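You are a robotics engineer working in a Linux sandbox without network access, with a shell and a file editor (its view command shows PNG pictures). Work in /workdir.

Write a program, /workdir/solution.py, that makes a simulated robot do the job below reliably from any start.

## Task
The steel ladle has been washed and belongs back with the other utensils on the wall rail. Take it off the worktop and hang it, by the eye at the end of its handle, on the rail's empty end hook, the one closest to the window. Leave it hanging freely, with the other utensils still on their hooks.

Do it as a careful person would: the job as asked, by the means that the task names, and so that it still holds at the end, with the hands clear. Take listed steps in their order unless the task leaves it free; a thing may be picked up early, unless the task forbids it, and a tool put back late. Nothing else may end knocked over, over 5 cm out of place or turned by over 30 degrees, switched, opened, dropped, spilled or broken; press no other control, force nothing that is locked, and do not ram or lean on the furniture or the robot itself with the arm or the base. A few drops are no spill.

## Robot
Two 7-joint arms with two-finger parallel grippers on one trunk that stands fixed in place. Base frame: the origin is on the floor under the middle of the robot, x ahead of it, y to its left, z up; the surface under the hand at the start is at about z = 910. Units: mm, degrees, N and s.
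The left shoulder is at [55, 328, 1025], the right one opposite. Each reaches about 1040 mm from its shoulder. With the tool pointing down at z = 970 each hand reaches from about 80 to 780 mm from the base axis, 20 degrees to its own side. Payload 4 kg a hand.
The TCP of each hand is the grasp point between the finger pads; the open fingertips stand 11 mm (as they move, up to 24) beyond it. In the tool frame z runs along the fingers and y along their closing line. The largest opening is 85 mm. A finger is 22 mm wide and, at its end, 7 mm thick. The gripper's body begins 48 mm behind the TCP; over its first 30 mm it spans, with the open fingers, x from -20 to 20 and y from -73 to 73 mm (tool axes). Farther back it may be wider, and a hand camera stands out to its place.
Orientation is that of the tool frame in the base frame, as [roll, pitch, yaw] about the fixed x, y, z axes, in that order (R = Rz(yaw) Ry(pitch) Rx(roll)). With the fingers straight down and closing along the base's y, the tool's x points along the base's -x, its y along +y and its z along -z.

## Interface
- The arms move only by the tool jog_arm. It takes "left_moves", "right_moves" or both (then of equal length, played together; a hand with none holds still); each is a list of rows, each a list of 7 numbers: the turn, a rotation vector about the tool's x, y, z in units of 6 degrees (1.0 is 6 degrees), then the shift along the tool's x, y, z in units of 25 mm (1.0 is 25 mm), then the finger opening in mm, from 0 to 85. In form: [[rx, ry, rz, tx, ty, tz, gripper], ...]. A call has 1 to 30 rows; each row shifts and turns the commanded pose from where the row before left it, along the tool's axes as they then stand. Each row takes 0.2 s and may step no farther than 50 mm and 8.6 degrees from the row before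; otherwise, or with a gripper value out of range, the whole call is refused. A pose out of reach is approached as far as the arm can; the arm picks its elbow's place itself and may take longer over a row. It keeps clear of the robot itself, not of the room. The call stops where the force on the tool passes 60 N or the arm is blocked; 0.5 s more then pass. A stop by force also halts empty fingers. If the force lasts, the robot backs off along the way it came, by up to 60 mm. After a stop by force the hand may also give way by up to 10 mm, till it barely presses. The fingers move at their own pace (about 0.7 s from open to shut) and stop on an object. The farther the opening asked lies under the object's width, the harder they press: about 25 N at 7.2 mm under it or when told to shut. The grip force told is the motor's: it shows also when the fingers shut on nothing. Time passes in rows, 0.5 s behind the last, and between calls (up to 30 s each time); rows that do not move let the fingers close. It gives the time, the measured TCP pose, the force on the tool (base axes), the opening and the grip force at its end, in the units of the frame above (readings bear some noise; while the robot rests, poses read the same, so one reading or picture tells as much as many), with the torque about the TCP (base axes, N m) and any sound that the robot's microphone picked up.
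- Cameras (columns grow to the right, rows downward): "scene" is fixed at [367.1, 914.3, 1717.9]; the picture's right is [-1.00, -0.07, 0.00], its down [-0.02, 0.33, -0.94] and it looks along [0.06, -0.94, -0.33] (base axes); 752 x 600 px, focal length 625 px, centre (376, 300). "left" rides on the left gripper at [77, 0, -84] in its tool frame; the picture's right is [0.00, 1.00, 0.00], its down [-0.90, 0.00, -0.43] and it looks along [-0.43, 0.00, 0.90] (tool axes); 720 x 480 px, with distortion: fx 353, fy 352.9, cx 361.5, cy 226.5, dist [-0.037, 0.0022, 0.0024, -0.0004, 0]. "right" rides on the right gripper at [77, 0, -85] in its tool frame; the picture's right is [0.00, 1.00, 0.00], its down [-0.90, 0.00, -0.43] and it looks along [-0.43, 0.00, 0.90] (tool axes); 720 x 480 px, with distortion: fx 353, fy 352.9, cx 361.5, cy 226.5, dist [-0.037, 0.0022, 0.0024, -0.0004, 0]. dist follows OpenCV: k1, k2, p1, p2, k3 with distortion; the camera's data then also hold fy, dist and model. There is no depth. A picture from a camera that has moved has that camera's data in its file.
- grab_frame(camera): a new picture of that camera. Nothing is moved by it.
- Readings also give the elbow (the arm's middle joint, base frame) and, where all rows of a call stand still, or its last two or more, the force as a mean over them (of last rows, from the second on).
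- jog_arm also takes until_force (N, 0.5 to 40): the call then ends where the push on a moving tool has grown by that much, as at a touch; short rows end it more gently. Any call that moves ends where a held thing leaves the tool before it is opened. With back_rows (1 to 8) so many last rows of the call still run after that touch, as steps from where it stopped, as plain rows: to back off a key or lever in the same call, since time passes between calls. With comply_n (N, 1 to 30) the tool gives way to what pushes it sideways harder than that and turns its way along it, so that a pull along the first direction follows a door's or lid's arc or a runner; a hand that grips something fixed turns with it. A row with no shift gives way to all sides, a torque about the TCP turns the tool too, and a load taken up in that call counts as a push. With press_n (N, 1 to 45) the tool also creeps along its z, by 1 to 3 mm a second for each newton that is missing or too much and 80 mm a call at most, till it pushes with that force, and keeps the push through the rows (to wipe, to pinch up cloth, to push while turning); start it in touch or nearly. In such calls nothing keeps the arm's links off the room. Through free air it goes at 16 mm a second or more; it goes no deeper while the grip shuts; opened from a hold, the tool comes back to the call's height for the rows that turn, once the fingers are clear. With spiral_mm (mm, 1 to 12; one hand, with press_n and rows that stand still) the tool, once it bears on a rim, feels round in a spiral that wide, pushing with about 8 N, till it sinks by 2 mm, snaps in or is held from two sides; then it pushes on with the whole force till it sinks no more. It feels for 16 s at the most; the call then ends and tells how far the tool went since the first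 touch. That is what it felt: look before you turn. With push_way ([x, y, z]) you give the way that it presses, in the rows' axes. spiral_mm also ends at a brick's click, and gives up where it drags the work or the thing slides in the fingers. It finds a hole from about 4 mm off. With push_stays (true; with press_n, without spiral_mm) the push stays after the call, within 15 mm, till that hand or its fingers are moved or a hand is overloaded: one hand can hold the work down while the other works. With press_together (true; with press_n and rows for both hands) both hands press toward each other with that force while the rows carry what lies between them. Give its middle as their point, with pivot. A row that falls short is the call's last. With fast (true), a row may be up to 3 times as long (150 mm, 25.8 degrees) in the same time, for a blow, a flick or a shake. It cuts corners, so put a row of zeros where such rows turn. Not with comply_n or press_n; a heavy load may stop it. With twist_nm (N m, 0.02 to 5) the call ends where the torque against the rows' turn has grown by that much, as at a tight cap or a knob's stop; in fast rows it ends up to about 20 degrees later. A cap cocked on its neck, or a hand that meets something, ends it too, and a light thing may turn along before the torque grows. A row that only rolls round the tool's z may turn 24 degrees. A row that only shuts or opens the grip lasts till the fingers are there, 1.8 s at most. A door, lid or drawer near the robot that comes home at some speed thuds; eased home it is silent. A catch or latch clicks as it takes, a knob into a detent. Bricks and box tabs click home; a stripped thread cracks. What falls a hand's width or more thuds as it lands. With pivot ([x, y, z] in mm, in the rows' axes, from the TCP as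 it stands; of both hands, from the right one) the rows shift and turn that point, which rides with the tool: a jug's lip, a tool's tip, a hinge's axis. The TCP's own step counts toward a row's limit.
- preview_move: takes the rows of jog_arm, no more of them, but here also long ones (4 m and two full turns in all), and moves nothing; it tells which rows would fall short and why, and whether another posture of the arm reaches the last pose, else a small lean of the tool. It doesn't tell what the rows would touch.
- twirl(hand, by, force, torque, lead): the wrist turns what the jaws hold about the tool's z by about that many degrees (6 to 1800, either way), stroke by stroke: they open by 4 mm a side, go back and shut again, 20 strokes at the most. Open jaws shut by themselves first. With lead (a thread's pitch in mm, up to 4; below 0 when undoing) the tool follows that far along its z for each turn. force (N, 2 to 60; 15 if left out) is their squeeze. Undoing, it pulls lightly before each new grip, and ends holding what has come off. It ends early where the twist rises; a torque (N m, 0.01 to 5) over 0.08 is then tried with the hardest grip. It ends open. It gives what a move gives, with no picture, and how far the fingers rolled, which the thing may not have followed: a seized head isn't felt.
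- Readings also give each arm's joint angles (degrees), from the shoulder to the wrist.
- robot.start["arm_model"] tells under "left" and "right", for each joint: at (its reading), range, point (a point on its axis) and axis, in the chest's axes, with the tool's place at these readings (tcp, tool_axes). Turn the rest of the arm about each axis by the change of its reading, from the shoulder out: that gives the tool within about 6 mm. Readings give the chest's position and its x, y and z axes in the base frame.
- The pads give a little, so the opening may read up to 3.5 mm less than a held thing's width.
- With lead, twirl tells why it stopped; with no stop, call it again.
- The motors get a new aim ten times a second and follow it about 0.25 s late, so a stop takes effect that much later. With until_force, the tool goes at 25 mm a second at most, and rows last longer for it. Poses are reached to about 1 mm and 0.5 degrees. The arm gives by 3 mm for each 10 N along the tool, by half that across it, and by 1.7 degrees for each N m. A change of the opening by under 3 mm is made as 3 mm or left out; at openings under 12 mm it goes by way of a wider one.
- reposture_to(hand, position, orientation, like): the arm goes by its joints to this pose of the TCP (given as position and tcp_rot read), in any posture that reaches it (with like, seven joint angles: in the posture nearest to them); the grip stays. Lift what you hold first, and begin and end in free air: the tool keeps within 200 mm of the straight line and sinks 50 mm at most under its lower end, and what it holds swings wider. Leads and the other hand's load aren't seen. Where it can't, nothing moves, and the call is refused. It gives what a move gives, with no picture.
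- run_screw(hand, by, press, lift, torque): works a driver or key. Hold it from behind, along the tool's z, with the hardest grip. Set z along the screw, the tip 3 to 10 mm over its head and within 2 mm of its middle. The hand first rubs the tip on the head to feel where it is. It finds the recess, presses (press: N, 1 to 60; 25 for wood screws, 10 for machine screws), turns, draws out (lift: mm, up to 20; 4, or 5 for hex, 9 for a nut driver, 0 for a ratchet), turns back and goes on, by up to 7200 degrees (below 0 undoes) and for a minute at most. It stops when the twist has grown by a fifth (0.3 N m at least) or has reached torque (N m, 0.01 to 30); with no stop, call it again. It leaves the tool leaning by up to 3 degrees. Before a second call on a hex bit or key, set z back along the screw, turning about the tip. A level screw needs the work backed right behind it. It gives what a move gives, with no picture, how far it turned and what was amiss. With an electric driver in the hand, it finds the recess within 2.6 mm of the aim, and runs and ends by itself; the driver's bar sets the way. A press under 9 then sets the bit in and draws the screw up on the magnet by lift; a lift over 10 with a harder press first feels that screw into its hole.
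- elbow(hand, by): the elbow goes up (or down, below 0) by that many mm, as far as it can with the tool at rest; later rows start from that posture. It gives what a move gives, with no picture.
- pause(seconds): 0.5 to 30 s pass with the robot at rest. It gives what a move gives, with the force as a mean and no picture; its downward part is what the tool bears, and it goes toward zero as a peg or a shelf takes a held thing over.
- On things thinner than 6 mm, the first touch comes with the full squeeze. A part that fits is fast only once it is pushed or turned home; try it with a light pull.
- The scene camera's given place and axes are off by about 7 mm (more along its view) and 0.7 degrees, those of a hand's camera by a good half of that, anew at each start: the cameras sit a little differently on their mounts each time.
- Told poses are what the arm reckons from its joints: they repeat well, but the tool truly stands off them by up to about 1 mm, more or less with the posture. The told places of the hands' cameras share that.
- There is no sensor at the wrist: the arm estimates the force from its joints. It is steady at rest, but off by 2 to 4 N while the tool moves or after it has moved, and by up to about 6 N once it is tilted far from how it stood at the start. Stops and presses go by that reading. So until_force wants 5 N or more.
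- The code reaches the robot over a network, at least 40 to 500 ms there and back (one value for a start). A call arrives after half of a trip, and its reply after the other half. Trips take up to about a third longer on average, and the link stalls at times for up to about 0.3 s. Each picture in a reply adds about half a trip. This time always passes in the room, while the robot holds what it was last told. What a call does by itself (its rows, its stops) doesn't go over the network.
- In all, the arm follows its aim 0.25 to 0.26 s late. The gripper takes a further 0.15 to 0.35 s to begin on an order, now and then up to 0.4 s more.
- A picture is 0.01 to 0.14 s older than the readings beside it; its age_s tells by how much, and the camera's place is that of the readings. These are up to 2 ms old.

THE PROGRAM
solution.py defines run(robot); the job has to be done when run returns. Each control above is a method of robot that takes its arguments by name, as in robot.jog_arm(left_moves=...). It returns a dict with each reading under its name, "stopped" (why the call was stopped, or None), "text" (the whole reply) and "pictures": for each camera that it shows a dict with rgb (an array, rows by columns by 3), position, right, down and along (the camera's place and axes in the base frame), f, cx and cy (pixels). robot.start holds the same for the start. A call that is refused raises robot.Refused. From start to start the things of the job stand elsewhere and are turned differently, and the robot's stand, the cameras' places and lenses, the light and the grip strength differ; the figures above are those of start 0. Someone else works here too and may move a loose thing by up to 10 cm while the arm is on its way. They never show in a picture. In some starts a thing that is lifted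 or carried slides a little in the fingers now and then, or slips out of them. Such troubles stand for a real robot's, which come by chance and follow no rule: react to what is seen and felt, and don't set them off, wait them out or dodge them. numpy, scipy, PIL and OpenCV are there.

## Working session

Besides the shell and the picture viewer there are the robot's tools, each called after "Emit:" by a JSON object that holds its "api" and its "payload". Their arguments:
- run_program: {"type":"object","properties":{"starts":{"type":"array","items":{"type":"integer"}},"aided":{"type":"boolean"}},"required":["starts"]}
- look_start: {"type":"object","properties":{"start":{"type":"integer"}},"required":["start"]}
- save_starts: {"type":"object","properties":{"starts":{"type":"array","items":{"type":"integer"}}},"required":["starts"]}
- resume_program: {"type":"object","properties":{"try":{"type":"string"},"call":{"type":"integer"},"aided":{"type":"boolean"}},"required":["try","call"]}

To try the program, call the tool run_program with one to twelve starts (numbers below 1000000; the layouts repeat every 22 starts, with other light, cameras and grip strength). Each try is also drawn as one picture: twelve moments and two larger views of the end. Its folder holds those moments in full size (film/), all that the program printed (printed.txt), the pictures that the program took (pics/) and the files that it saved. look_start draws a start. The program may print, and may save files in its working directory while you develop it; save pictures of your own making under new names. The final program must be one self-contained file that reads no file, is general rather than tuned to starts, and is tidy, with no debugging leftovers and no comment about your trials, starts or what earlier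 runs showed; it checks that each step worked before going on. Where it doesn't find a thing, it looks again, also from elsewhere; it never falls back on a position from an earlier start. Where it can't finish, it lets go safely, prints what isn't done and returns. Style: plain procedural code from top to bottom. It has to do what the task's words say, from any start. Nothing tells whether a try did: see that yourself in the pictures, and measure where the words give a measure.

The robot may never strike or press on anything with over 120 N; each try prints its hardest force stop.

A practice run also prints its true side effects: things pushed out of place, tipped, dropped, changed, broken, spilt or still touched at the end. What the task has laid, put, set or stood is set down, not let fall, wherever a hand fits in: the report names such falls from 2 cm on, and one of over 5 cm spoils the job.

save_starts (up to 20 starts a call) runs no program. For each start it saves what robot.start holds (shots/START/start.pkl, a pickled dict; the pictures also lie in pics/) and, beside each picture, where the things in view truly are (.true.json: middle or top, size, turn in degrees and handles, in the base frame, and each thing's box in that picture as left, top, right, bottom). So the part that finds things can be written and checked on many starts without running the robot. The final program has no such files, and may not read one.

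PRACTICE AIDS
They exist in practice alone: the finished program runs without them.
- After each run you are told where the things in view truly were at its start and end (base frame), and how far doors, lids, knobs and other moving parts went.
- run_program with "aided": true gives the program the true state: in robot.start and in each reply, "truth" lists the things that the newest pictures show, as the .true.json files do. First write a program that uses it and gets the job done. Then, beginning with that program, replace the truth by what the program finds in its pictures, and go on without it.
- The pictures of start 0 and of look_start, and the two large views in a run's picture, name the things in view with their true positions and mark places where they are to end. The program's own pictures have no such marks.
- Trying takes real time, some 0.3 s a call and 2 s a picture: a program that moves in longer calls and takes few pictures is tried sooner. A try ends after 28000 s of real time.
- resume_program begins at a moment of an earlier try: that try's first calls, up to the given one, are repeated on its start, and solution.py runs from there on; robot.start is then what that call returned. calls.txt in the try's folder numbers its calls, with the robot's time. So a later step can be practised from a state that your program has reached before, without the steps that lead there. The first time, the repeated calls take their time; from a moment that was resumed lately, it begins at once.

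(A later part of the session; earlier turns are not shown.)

View /workdir/pics/ov0.png

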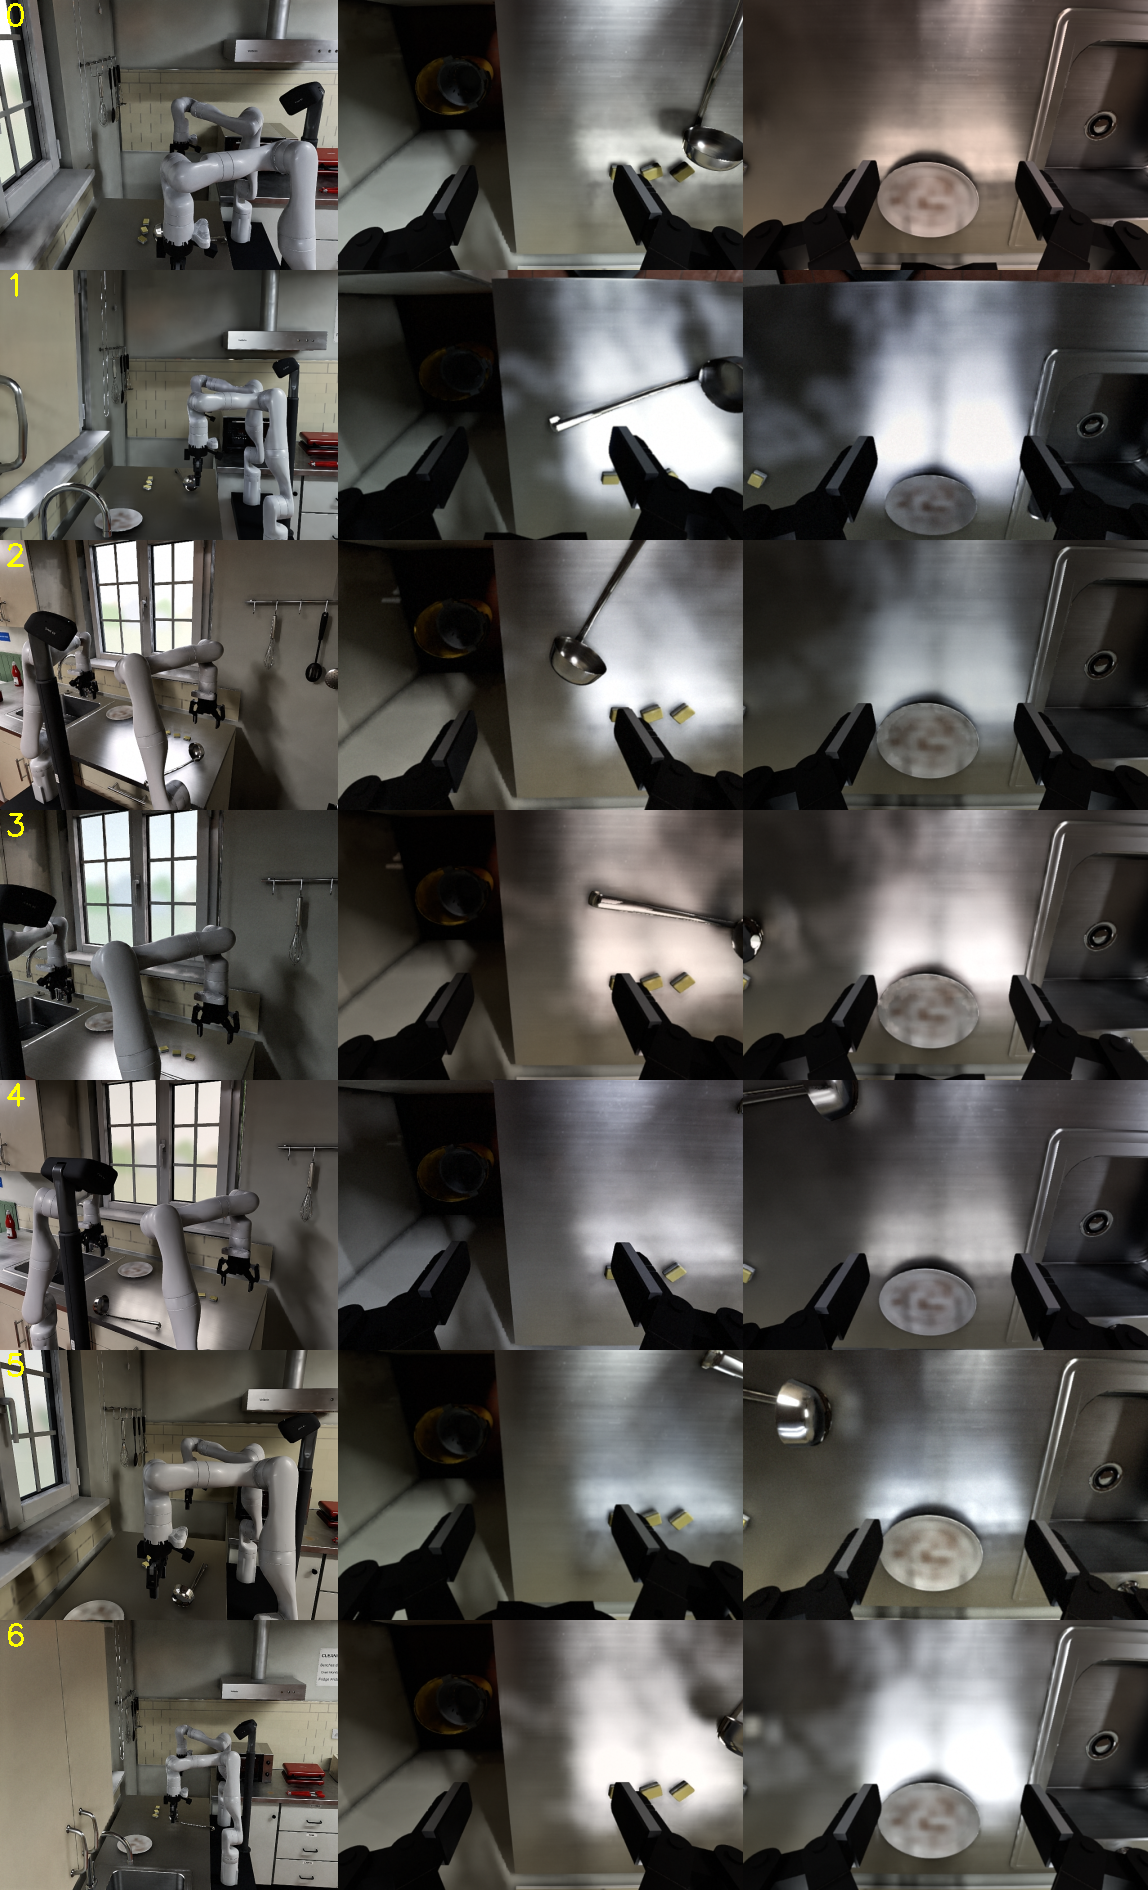

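View /workdir/pics/ov1.png

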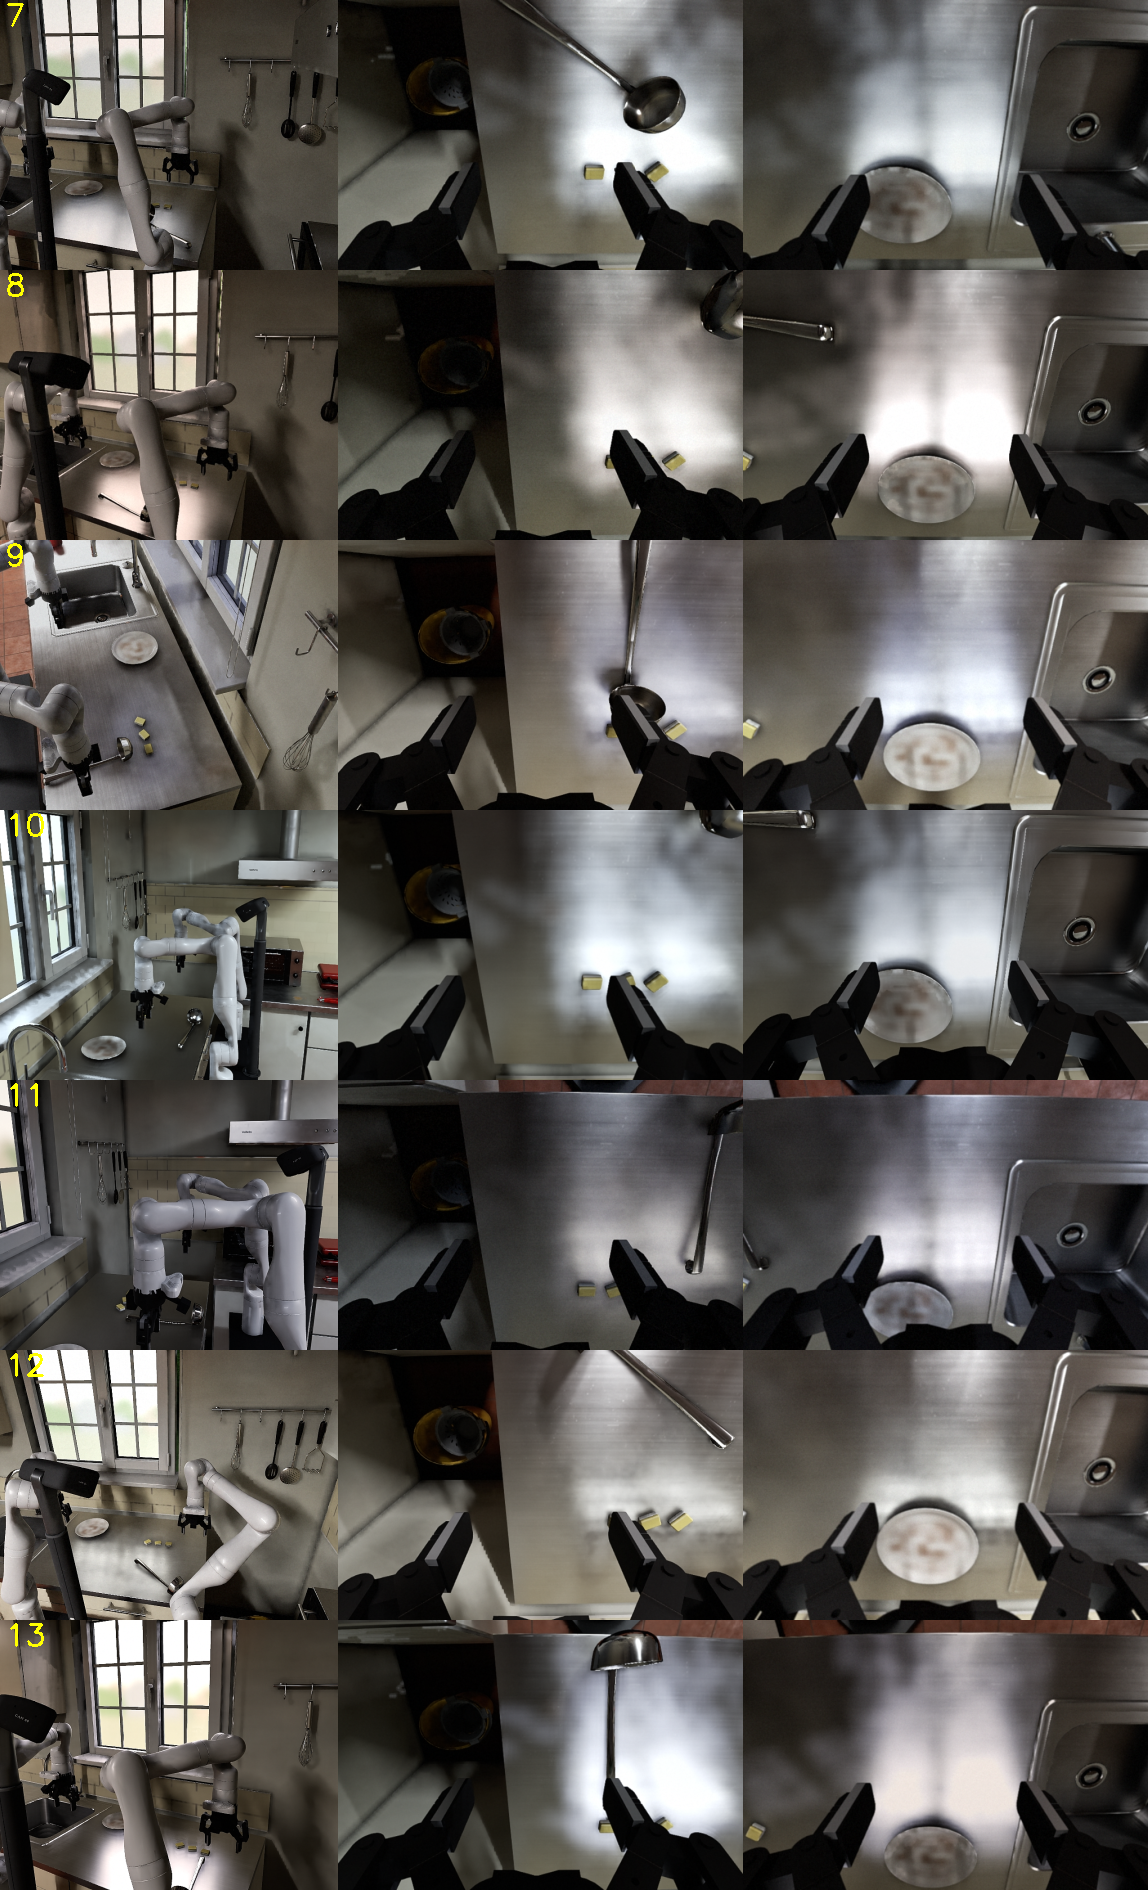

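View /workdir/pics/ov2.png

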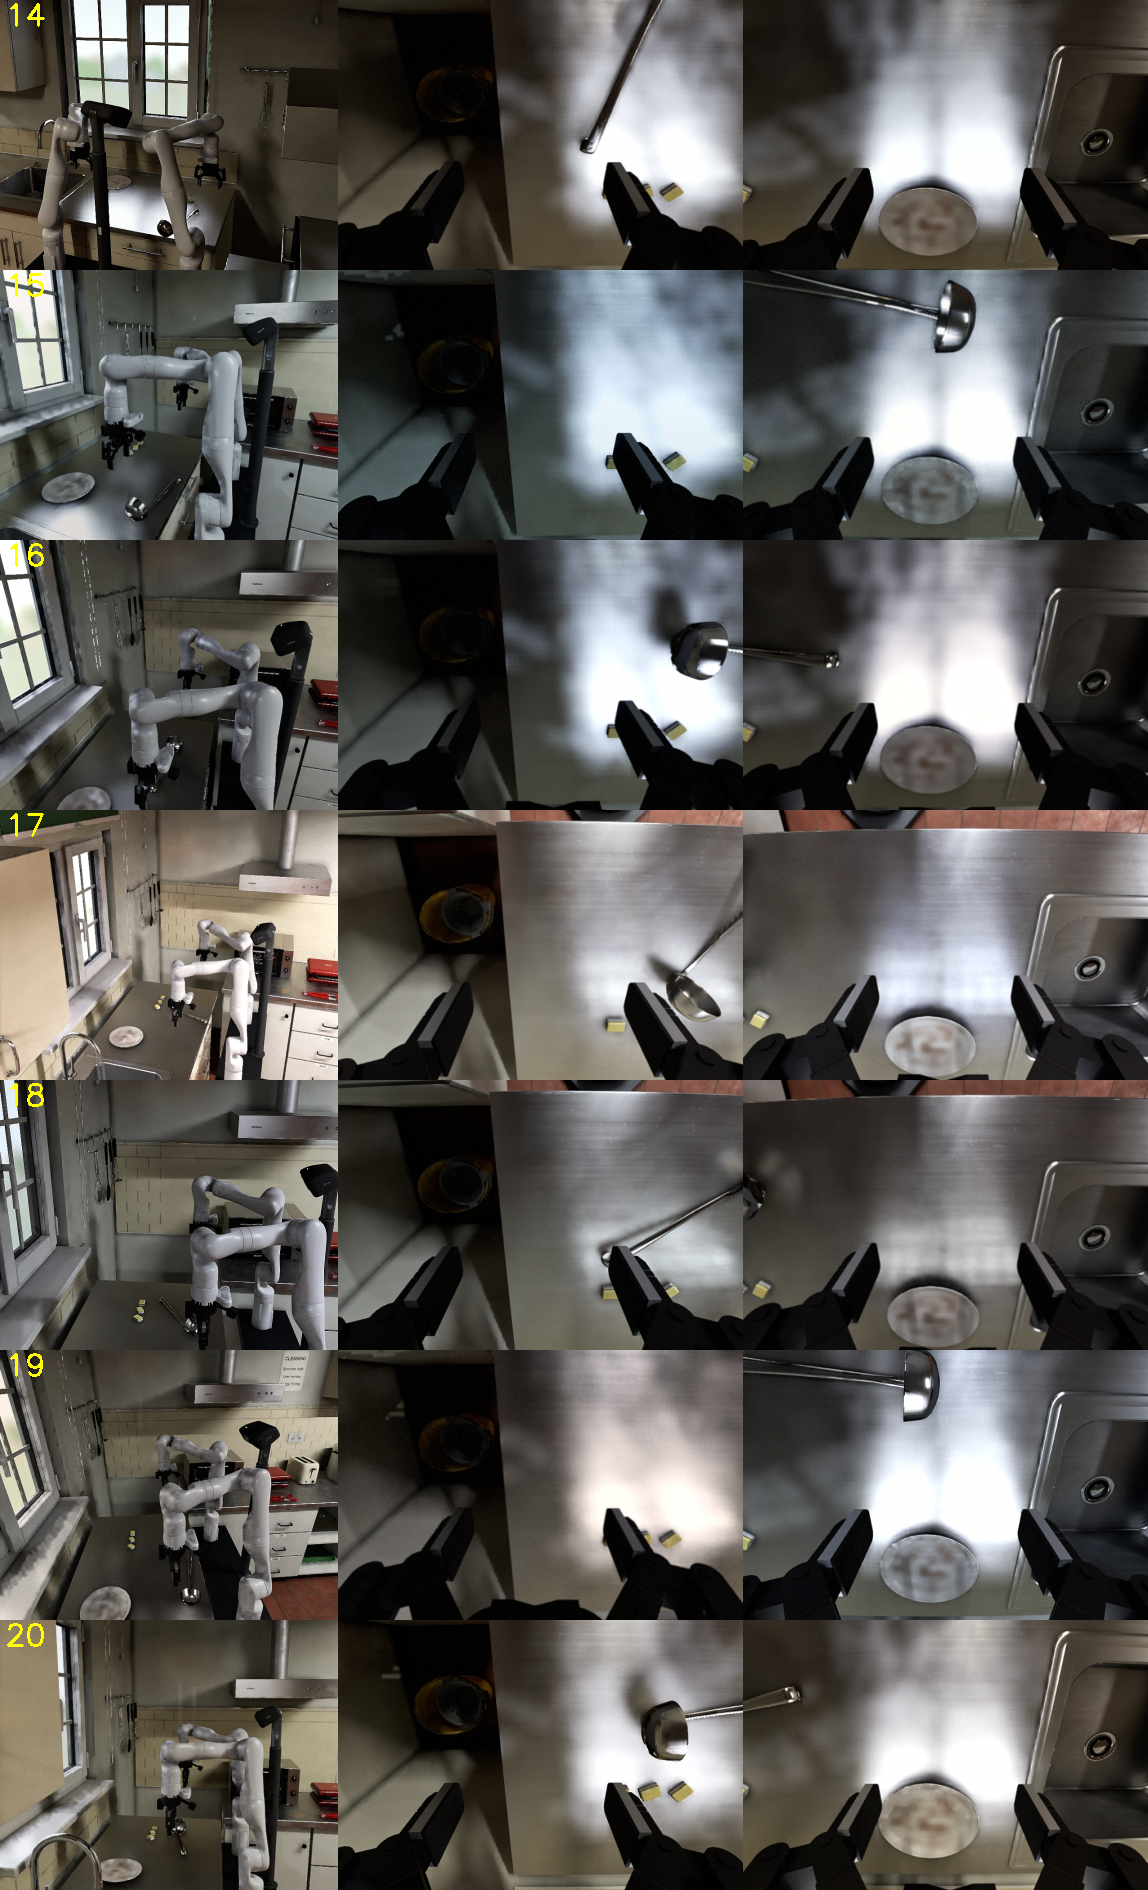

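View /workdir/shots/2/pics/000_scene.png

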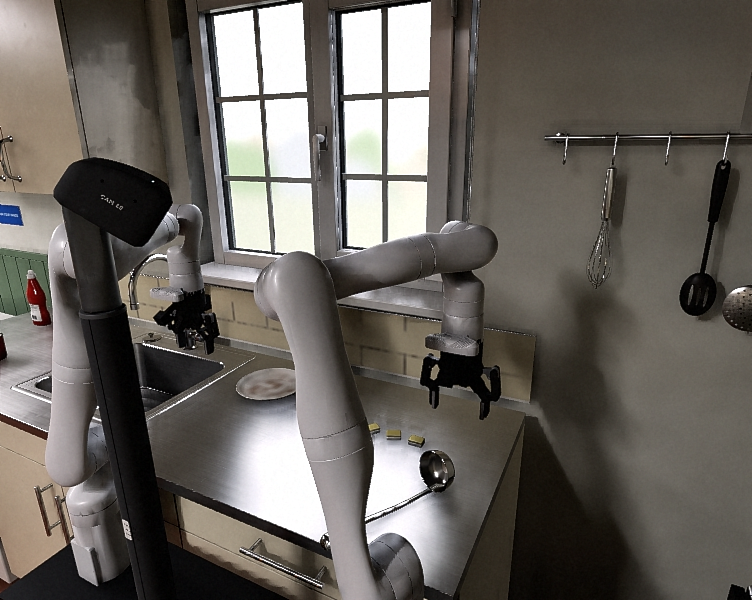

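```bash
mkdir -p /workdir/dev; cd /workdir; cat > dev/base.py <<'EOF'
import numpy as np, cv2, pickle
from scipy.spatial.transform import Rotation as Rot

def unit(v):
    v=np.asarray(v,float); return v/np.linalg.norm(v)
def pose(st,hand):
    return np.array(st[hand+'_position'],float), Rot.from_euler('xyz',st[hand+'_tcp_rot'],degrees=True).as_matrix()
def rows_to(p0,R0,p1,R1,grip,step=45.,turn=8.):
    rv=Rot.from_matrix(R0.T@R1).as_rotvec()
    n=int(max(1,np.ceil(np.linalg.norm(p1-p0)/step),np.ceil(np.degrees(np.linalg.norm(rv))/turn)))
    rows=[];R=R0
    for i in range(n):
        rows.append([*(np.degrees(rv)/n/6),*(R.T@(p1-p0)/n/25),grip])
        R=R@Rot.from_rotvec(rv/n).as_matrix()
    return [[float(x) for x in r] for r in rows]
def go(robot,st,hand,p,R,grip,step=45.,turn=8.,**kw):
    p0,R0=pose(st,hand)
    rows=rows_to(p0,R0,np.asarray(p,float),R,grip,step,turn)
    for i in range(0,len(rows),30):
        st=robot.jog_arm(**{hand+'_moves':rows[i:i+30]},**kw)
        if st['stopped']: break
    p2,R2=pose(st,hand)
    print('go',hand,np.round(p),'err',np.round(p2-p,1),round(np.degrees(Rot.from_matrix(R2.T@R).magnitude()),1),st['stopped'],st[hand+'_joint angles'],st[hand+'_force'],st[hand+'_gripper_width'],st['clock'])
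    return st
def frame(z,x):
    z=unit(z);x=np.asarray(x,float);x=unit(x-z*(x@z));return np.column_stack([x,np.cross(z,x),z])
CAM_P=np.array([77,0,-84.5]); CAM_R=np.column_stack([[0,1,0],[-.9026,0,-.4305],[-.4305,0,.9026]])
def look_pose(cam,target,down):
    a=unit(np.asarray(target,float)-cam);d=np.asarray(down,float);d=unit(d-a*(d@a))
    C=np.column_stack([np.cross(d,a),d,a]);R=C@CAM_R.T
    R=Rot.from_matrix(R).as_matrix()
    return np.asarray(cam,float)-R@CAM_P,R
EOF
cat > dev/e1.py <<'EOF'
def run(robot):
    st=robot.start
    tr={t['name']:t for t in st['truth']} if isinstance(st['truth'],list) else st['truth']
    print(tr)
    L=tr['ladle'];c=np.array(L['centre']);a=np.radians(L['yaw']);u=np.array([np.cos(a),np.sin(a),0]);v=np.array([-u[1],u[0],0]);z=np.array([0,0,1.])
    end=c-u*145;end[2]=920
    pics=[]
    def shot(cam,target,down):
        nonlocal st
        p,R=look_pose(np.array(cam,float),target,down)
        st=go(robot,st,'right',p,R,85)
        r=robot.grab_frame(camera='right');pics.append(r['pictures']['right'])
        return r
    r=shot(c+[0,0,300],c,[1,0,0])
    print(r['text']); print(st['text']); print(st['pictures'].keys())
    shot(end+[0,0,150],end+[1,0,0],[1,0,0])
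    shot(end+[-100,0,130],end+[1,0,0],[1,0,0])
    shot(end+[-140,0,85],end+[1,0,20],[1,0,-1])
    shot(end+[0,0,200],end+[1,0,0],[1,0,0])
    shot(end-u*80+[-20,0,130],end+[1,0,0],[1,0,0])
    shot(end+u*80+[-20,0,150],end+[1,0,0],[1,0,0])
    shot(c+[-250,0,180],c,[1,0,0])
    shot([300,-330,1300],[500,-330,1000],[1,0,0])
    H=np.array(tr['left utensil rail hook']['top'])
    shot(H+[-400,0,0],H,[0,0,-1])
    shot(H+[-200,0,0],H,[0,0,-1])
    shot(H+[-170,-100,0],H,[0,0,-1])
    shot(H+[-170,100,0],H,[0,0,-1])
    pickle.dump(pics,open('pics.pkl','wb'))
EOF
cat dev/base.py dev/e1.py > solution.py
```

```text
(no output)
```

Emit:
{"api": "run_program", "payload": {"starts": [3], "aided": true}}

```text
start 3: the program ran to its end; ended at 37 s after 26 calls; force stops 0; side effects: none; picture: runs/003_start3/film.png
truly, at the start (base frame, mm): ladle middle [398.0, -115.0, 954.0], turned 79.0 degrees; left utensil rail hook top [792.0, -430.0, 1555.0], turned -90.0 degrees; dishwasher tablet middle [530.0, -191.0, 917.0], turned 90.0 degrees; greasy plate middle [600.0, 300.0, 920.0], turned 90.0 degrees; dishwasher tablet middle [530.0, -131.0, 917.0], turned 115.0 degrees; dishwasher tablet middle [530.0, -71.0, 917.0], turned 140.0 degrees
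truly, at the end (base frame, mm): ladle middle [398.0, -115.0, 954.0], turned 79.0 degrees; left utensil rail hook top [792.0, -430.0, 1555.0], turned -90.0 degrees; whisk middle [793.0, -537.0, 1412.0], turned 92.0 degrees; greasy plate middle [600.0, 300.0, 920.0], turned 90.0 degrees; slotted spoon middle [792.0, -730.0, 1397.0], turned 173.0 degrees
[-0.2, -0.3, 0.0]
left_wrist_torque: [0.08, -0.18, -0.07]
left_gripper_width: 85.0
left_gripper_force: 0.1
left_joint angles: [-106.6, -14.6, -83.3, 89.8, -14.5, 91.9, -157.1]
left_elbow: [81.1, 218.9, 1429.8]
right_position: [414.7, -178.1, 1139.0]
right_tcp_rot: [179.8, -18.2, -179.8]
right_force: [0.7, 0.0, -1.0]
right_wrist_torque: [-0.06, -0.07, -0.11]
right_gripper_width: 85.0
right_gripper_force: 0.1
right_joint angles: [-134.0, -30.6, -121.2, 62.4, -24.8, 117.6, -175.2]
right_elbow: [200.9, -162.0, 1384.0]
right hand out of reach, approached as far as the arm can: row 5 (row 5: joint 6, 7 at its end (1 is at the shoulder); short by 27.0 mm and 3.0 degrees)
right joints allow a turn about the tool's z of: [0.0, -360.0]
chest position: [-0.0, -0.0, 1024.9]
chest axes: [[1.0, 0.0, 0.0], [0.0, 1.0, 0.0], [0.0, 0.0, 1.0]]
dict_keys([])
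go right [ 404. -257.  961.] err [ 0.3 -0.4  0.2] 0.2 None [-141.1, -39.1, -123.6, 88.3, -24.4, 94.1, -158.6] [-0.7, -0.5, -1.8] 85.0 4.3
go right [ 364. -257.  984.] err [-0.3  0.3 -0.3] 0.2 None [-82.1, -24.3, -71.5, 122.1, -30.5, 56.8, -155.5] [1.2, -0.3, 0.6] 85.0 6.3
go right [ 316. -257.  929.] err [30.3 -0.4 34.8] 113.3 None [-104.7, 25.5, -87.2, 145.0, -48.5, 26.3, -165.8] [1.5, -2.5, 0.3] 85.0 9.6
go right [ 404. -257. 1011.] err [ 0.8 -0.9  1. ] 0.3 None [32.2, 29.0, 37.9, 85.2, -15.1, 96.9, -172.6] [-0.1, -1.6, -2.1] 85.0 13.7
go right [ 393. -285.  965.] err [ 0.1  0.3 -0.7] 0.1 None [9.4, 24.9, 34.8, 105.3, -35.2, 83.8, -137.1] [1.5, -1.3, -1.3] 85.0 15.6
go right [ 402. -229.  974.] err [-0.5  0.5 -0.1] 0.6 None [62.4, 50.8, 71.1, 83.8, -17.8, 99.2, -175.3] [-0.8, -0.6, -2.6] 85.0 18.1
go right [ 256. -115. 1097.] err [ 41.3 -32.6 -33.8] 16.4 None [98.2, 67.6, 144.9, 110.2, -44.0, 109.3, -143.2] [0.6, -0.5, -0.2] 85.0 21.7
go right [ 388. -330. 1227.] err [ 1.7  2.3 -1.3] 0.1 None [74.7, 26.8, 123.6, 77.7, -30.3, 109.4, -141.5] [1.3, -0.8, 0.5] 85.0 24.5
go right [ 501. -430. 1522.] err [-14.2  14.1 -38.7] 24.2 None [169.8, 22.0, 175.9, 119.9, 153.2, 32.4, -175.8] [-0.8, -4.9, -1.4] 85.0 32.5
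go right [ 701. -430. 1522.] err [-203.5   15.2  -36.6] 23.2 None [169.7, 20.5, 175.7, 118.8, 154.1, 32.8, -175.5] [0.0, -4.8, -1.7] 85.0 33.5
go right [ 716. -475. 1522.] err [-216.    59.9  -35.2] 46.5 None [169.7, 20.1, 175.6, 118.4, 154.0, 32.7, -175.4] [0.1, -5.2, -2.1] 85.0 34.6
go right [ 716. -385. 1522.] err [ 0.4 -0.  -1. ] 0.2 None [155.6, -19.4, 132.7, 83.3, 138.2, 61.0, -114.3] [-1.3, -4.9, -2.7] 85.0 36.9
```

```bash
cd /workdir; ls runs runs/003_start3 runs/003_start3/pics; head -30 runs/003_start3/printed.txt | cut -c1-400; cat runs/003_start3/calls.txt | cut -c1-200 | head -30
cat > dev/mont.py <<'EOF'
import sys,cv2,numpy as np
def mont(ims,cols,out,scale=1.0,labels=None):
    ims=[cv2.resize(i,None,fx=scale,fy=scale,interpolation=cv2.INTER_AREA if scale<1 else cv2.INTER_CUBIC) if scale!=1 else i.copy() for i in ims]
    h=max(i.shape[0] for i in ims);w=max(i.shape[1] for i in ims)
    rows=(len(ims)+cols-1)//cols
    M=np.zeros((rows*h,cols*w,3),np.uint8)
    for k,i in enumerate(ims):
        if i.ndim==2:i=cv2.cvtColor(i,cv2.COLOR_GRAY2BGR)
        i=np.ascontiguousarray(i)
        cv2.putText(i,str(labels[k]) if labels else str(k),(4,16),0,.55,(0,255,255),1)
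        M[k//cols*h:k//cols*h+i.shape[0],k%cols*w:k%cols*w+i.shape[1]]=i
    cv2.imwrite(out,M)
if __name__=='__main__':
    mont([cv2.imread(f) for f in sys.argv[4:]],int(sys.argv[1]),sys.argv[3],float(sys.argv[2]))
EOF
python3 dev/mont.py 3 0.75 pics/a.png runs/003_start3/pics/*right.png
```

```text
runs:
003_start3

runs/003_start3:
calls.txt
film
film.png
pics
pics.pkl
printed.txt
solution.py

runs/003_start3/pics:
000_left.json
000_left.png
000_right.json
000_right.png
000_scene.json
000_scene.png
002_right.json
002_right.png
004_right.json
004_right.png
007_right.json
007_right.png
009_right.json
009_right.png
012_right.json
012_right.png
014_right.json
014_right.png
016_right.json
016_right.png
019_right.json
019_right.png
021_right.json
021_right.png
024_right.json
024_right.png
026_right.json
026_right.png
028_right.json
028_right.png
030_right.json
030_right.png
{'ladle': {'name': 'ladle', 'centre': [398.0, -115.0, 954.0], 'size': [309.0, 82.0, 87.0], 'yaw': 79.0, 'tilt': 0, 'foot_top_z': [910.0, 997.0], 'handles': [[387.0, -170.0, 927.0]]}, 'left utensil rail hook': {'name': 'left utensil rail hook', 'top': [792.0, -430.0, 1555.0], 'size': [8.0, 15.0], 'yaw': -90.0}, 'dishwasher tablet': {'name': 'dishwasher tablet', 'centre': [530.0, -71.0, 917.0], 'siz
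go right [ 431. -115. 1145.] err [-16.4 -63.1  -5.6] 7.3 None [-134.0, -30.6, -121.2, 62.4, -24.8, 117.6, -175.2] [0.7, 0.0, -1.0] 85.0 2.3
taken
clock: 2.3
left_position: [373.3, 336.1, 1129.5]
left_tcp_rot: [-180.0, 0.0, 180.0]
left_force: [-0.2, -0.3, 0.0]
left_wrist_torque: [0.08, -0.18, -0.07]
left_gripper_width: 85.0
left_gripper_force: 0.1
left_joint angles: [-106.6, -14.6, -83.3, 89.8, -14.5, 91.9, -157.1]
left_elbow: [81.1, 218.9, 1429.8]
right_position: [414.7, -178.1, 1139.0]
right_tcp_rot: [179.8, -18.2, -179.8]
right_force: [0.7, 0.0, -1.0]
right_wrist_torque: [-0.06, -0.07, -0.11]
right_gripper_width: 85.0
right_gripper_force: 0.1
right_joint angles: [-134.0, -30.6, -121.2, 62.4, -24.8, 117.6, -175.2]
right_elbow: [200.9, -162.0, 1384.0]
right hand out of reach, approached as far as the arm can: row 5 (row 5: joint 6, 7 at its end (1 is at the shoulder); short by 27.0 mm and 3.0 degrees)
right joints allow a turn about the tool's z of: [0.0, -360.0]
chest position: [-0.0, -0.0, 1024.9]
chest axes: [[1.0, 0.0, 0.0], [0.0, 1.0, 0.0], [0.0, 0.0, 1.0]]
dict_keys([])
go right [ 404. -257.  961.] err [ 0.3 -0.4  0.2] 0.2 None [-141.1, -39.1, -123.6, 88.3, -24.4, 94.1, -158.6] [-0.7, -0.5, -1.8] 85.0 4.3
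go right [ 364. -257.  984.] err [-0.3  0.3 -0.3] 0.2 None [-82.1, -24.3, -71.5, 122.1, -30.5, 56.8, -155.5] [1.2, -0.3, 0.6] 85.0 6.3
go right [ 316. -257.  929.] err [30.3 -0.4 34.8] 113.3 None [-104.7, 25.5, -87.2, 145.0, -48.5, 26.3, -165.8] [1.5, -2.5, 0.3] 85.0 9.6
go right [ 404. -257. 1011.] err [ 0.8 -0.9  1. ] 0.3 None [32.2, 29.0, 37.9, 85.2, -15.1, 96.9, -172.6] [-0.1, -1.6, -2.1] 85.0 13.7
go right [ 393. -285.  965.] err [ 0.1  0.3 -0.7] 0.1 None [9.4, 24.9, 34.8, 105.3, -35.2, 83.8, -137.1] [1.5, -1.3, -1.3] 85.0 15.6
1 2.3 s jog_arm
2 2.4 s grab_frame
3 4.3 s jog_arm
4 4.4 s grab_frame
5 6.3 s jog_arm
6 6.4 s grab_frame
7 9.6 s jog_arm
8 9.7 s grab_frame
9 13.7 s jog_arm
10 13.9 s grab_frame
11 15.6 s jog_arm
12 15.8 s grab_frame
13 18.1 s jog_arm
14 18.3 s grab_frame
15 21.7 s jog_arm
16 21.8 s grab_frame
17 24.5 s jog_arm
18 24.6 s grab_frame
19 32.5 s jog_arm
20 32.6 s grab_frame
21 33.5 s jog_arm
22 33.7 s grab_frame
23 34.6 s jog_arm
24 34.8 s grab_frame
25 36.9 s jog_arm
26 37.0 s grab_frame
```

View /workdir/pics/a.png

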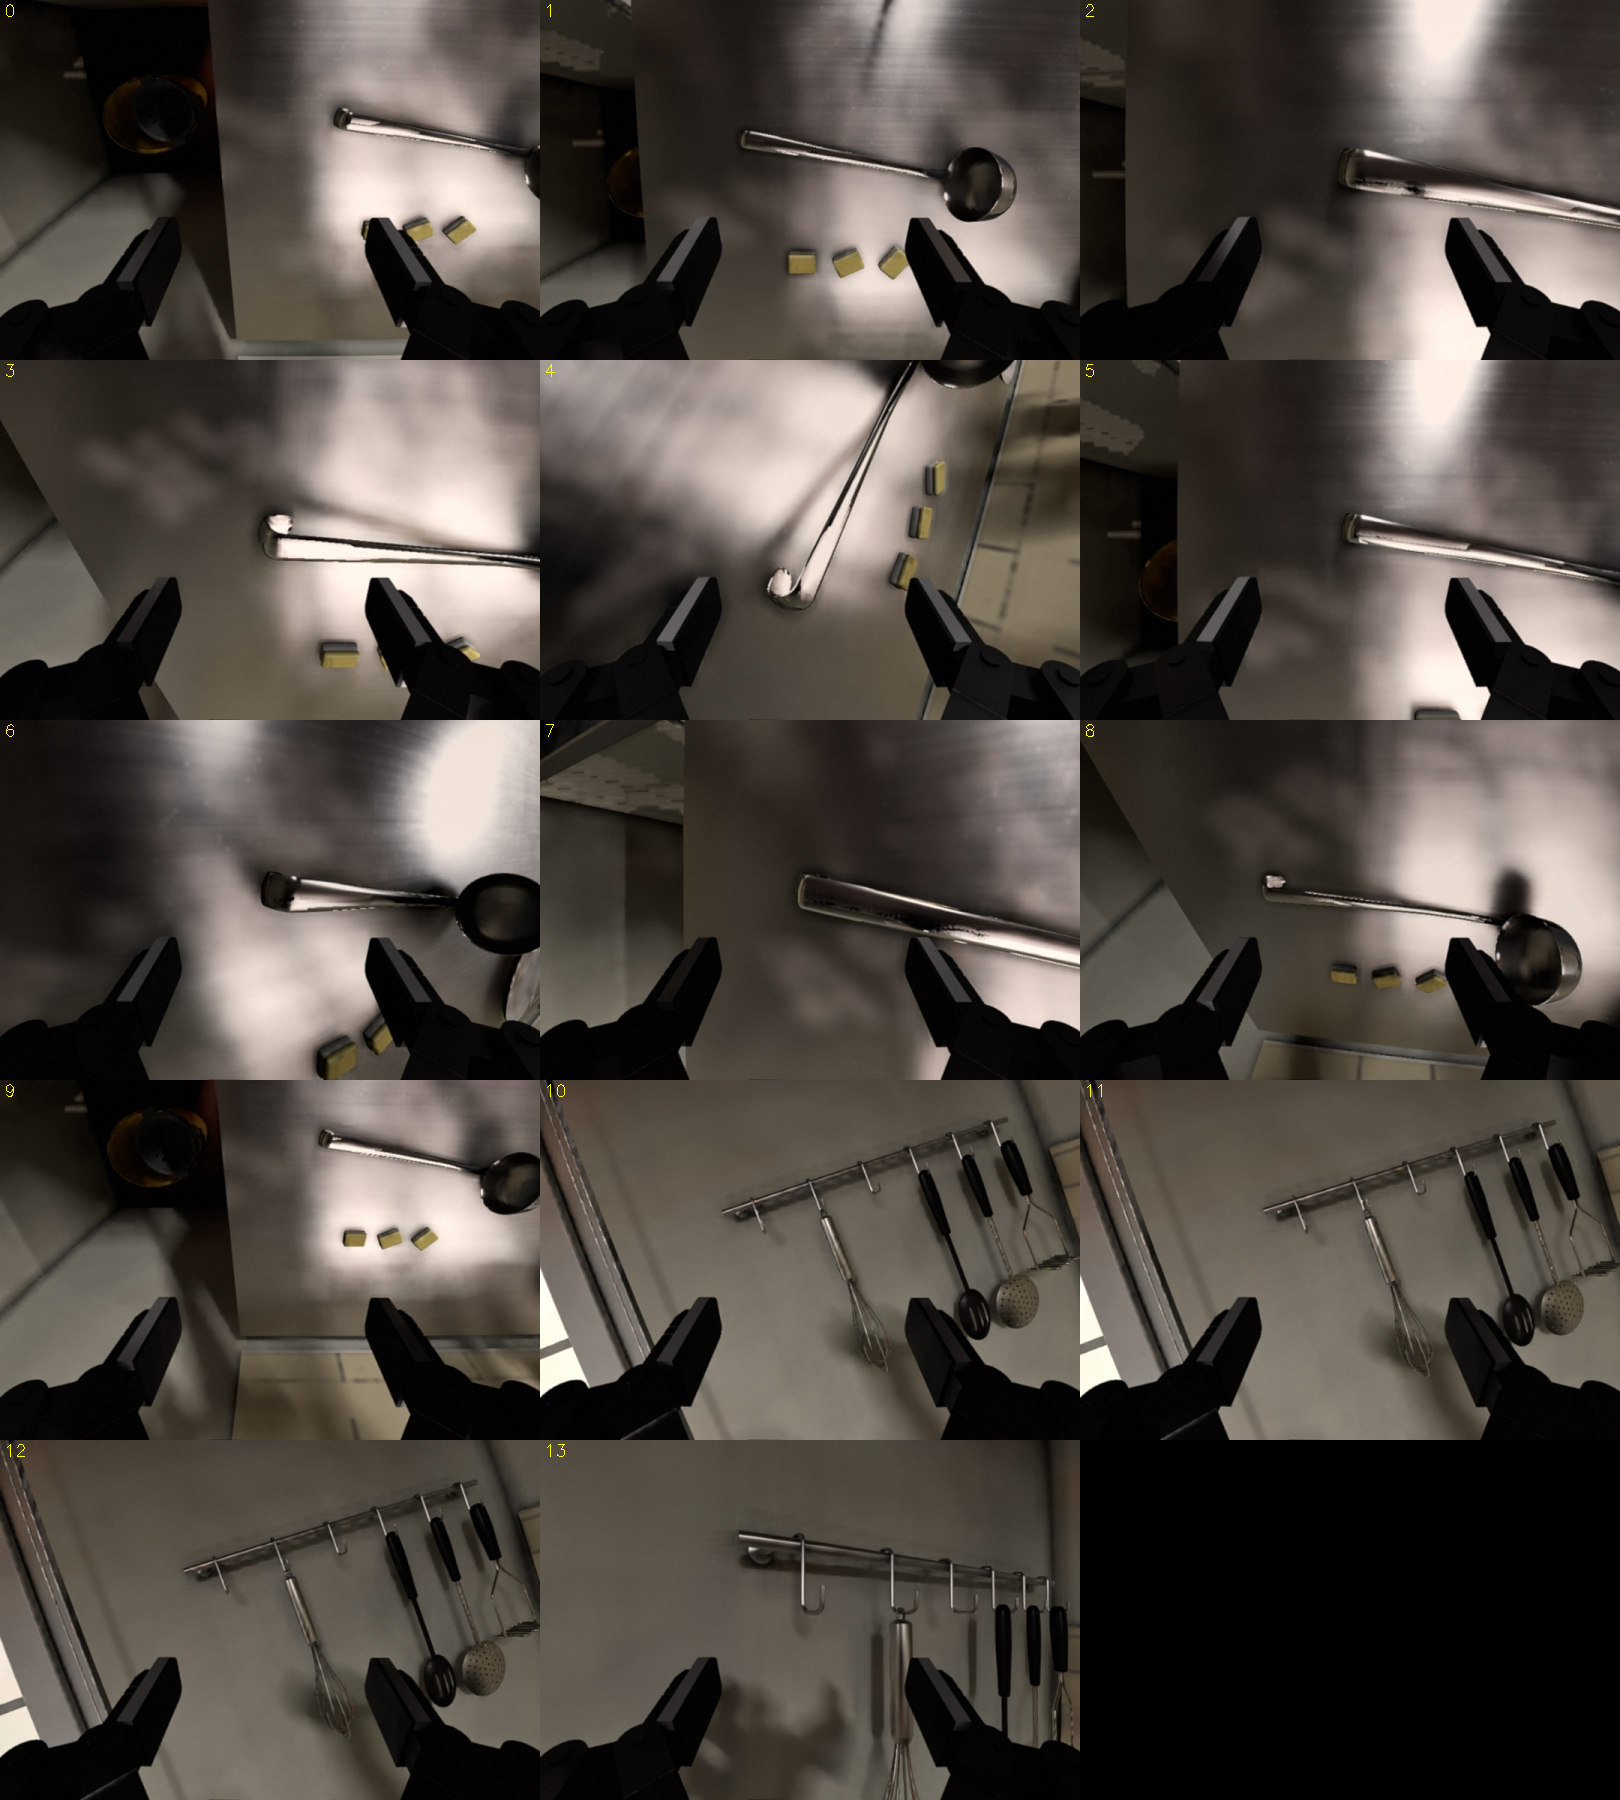

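```bash
cd /workdir; cat > dev/z1.py <<'EOF'
import cv2,numpy as np,sys
sys.path.insert(0,'dev')
from mont import mont
P='runs/003_start3/pics/'
def crop(f,x,y,w=70,h=50,g=0.6):
    i=cv2.imread(P+f+'_right.png')[y-h:y+h,x-w:x+w]
    i=(255*(i/255.)**g).astype(np.uint8)
    return cv2.resize(i,(560,400),interpolation=cv2.INTER_CUBIC)
mont([crop('007',380,235),crop('009',345,295),crop('014',385,228),crop('019',275,225),crop('030',365,180,90,64),crop('030',480,195,90,64)],2,'pics/a.png')
EOF
python3 dev/z1.py
```

```text
(no output)
```

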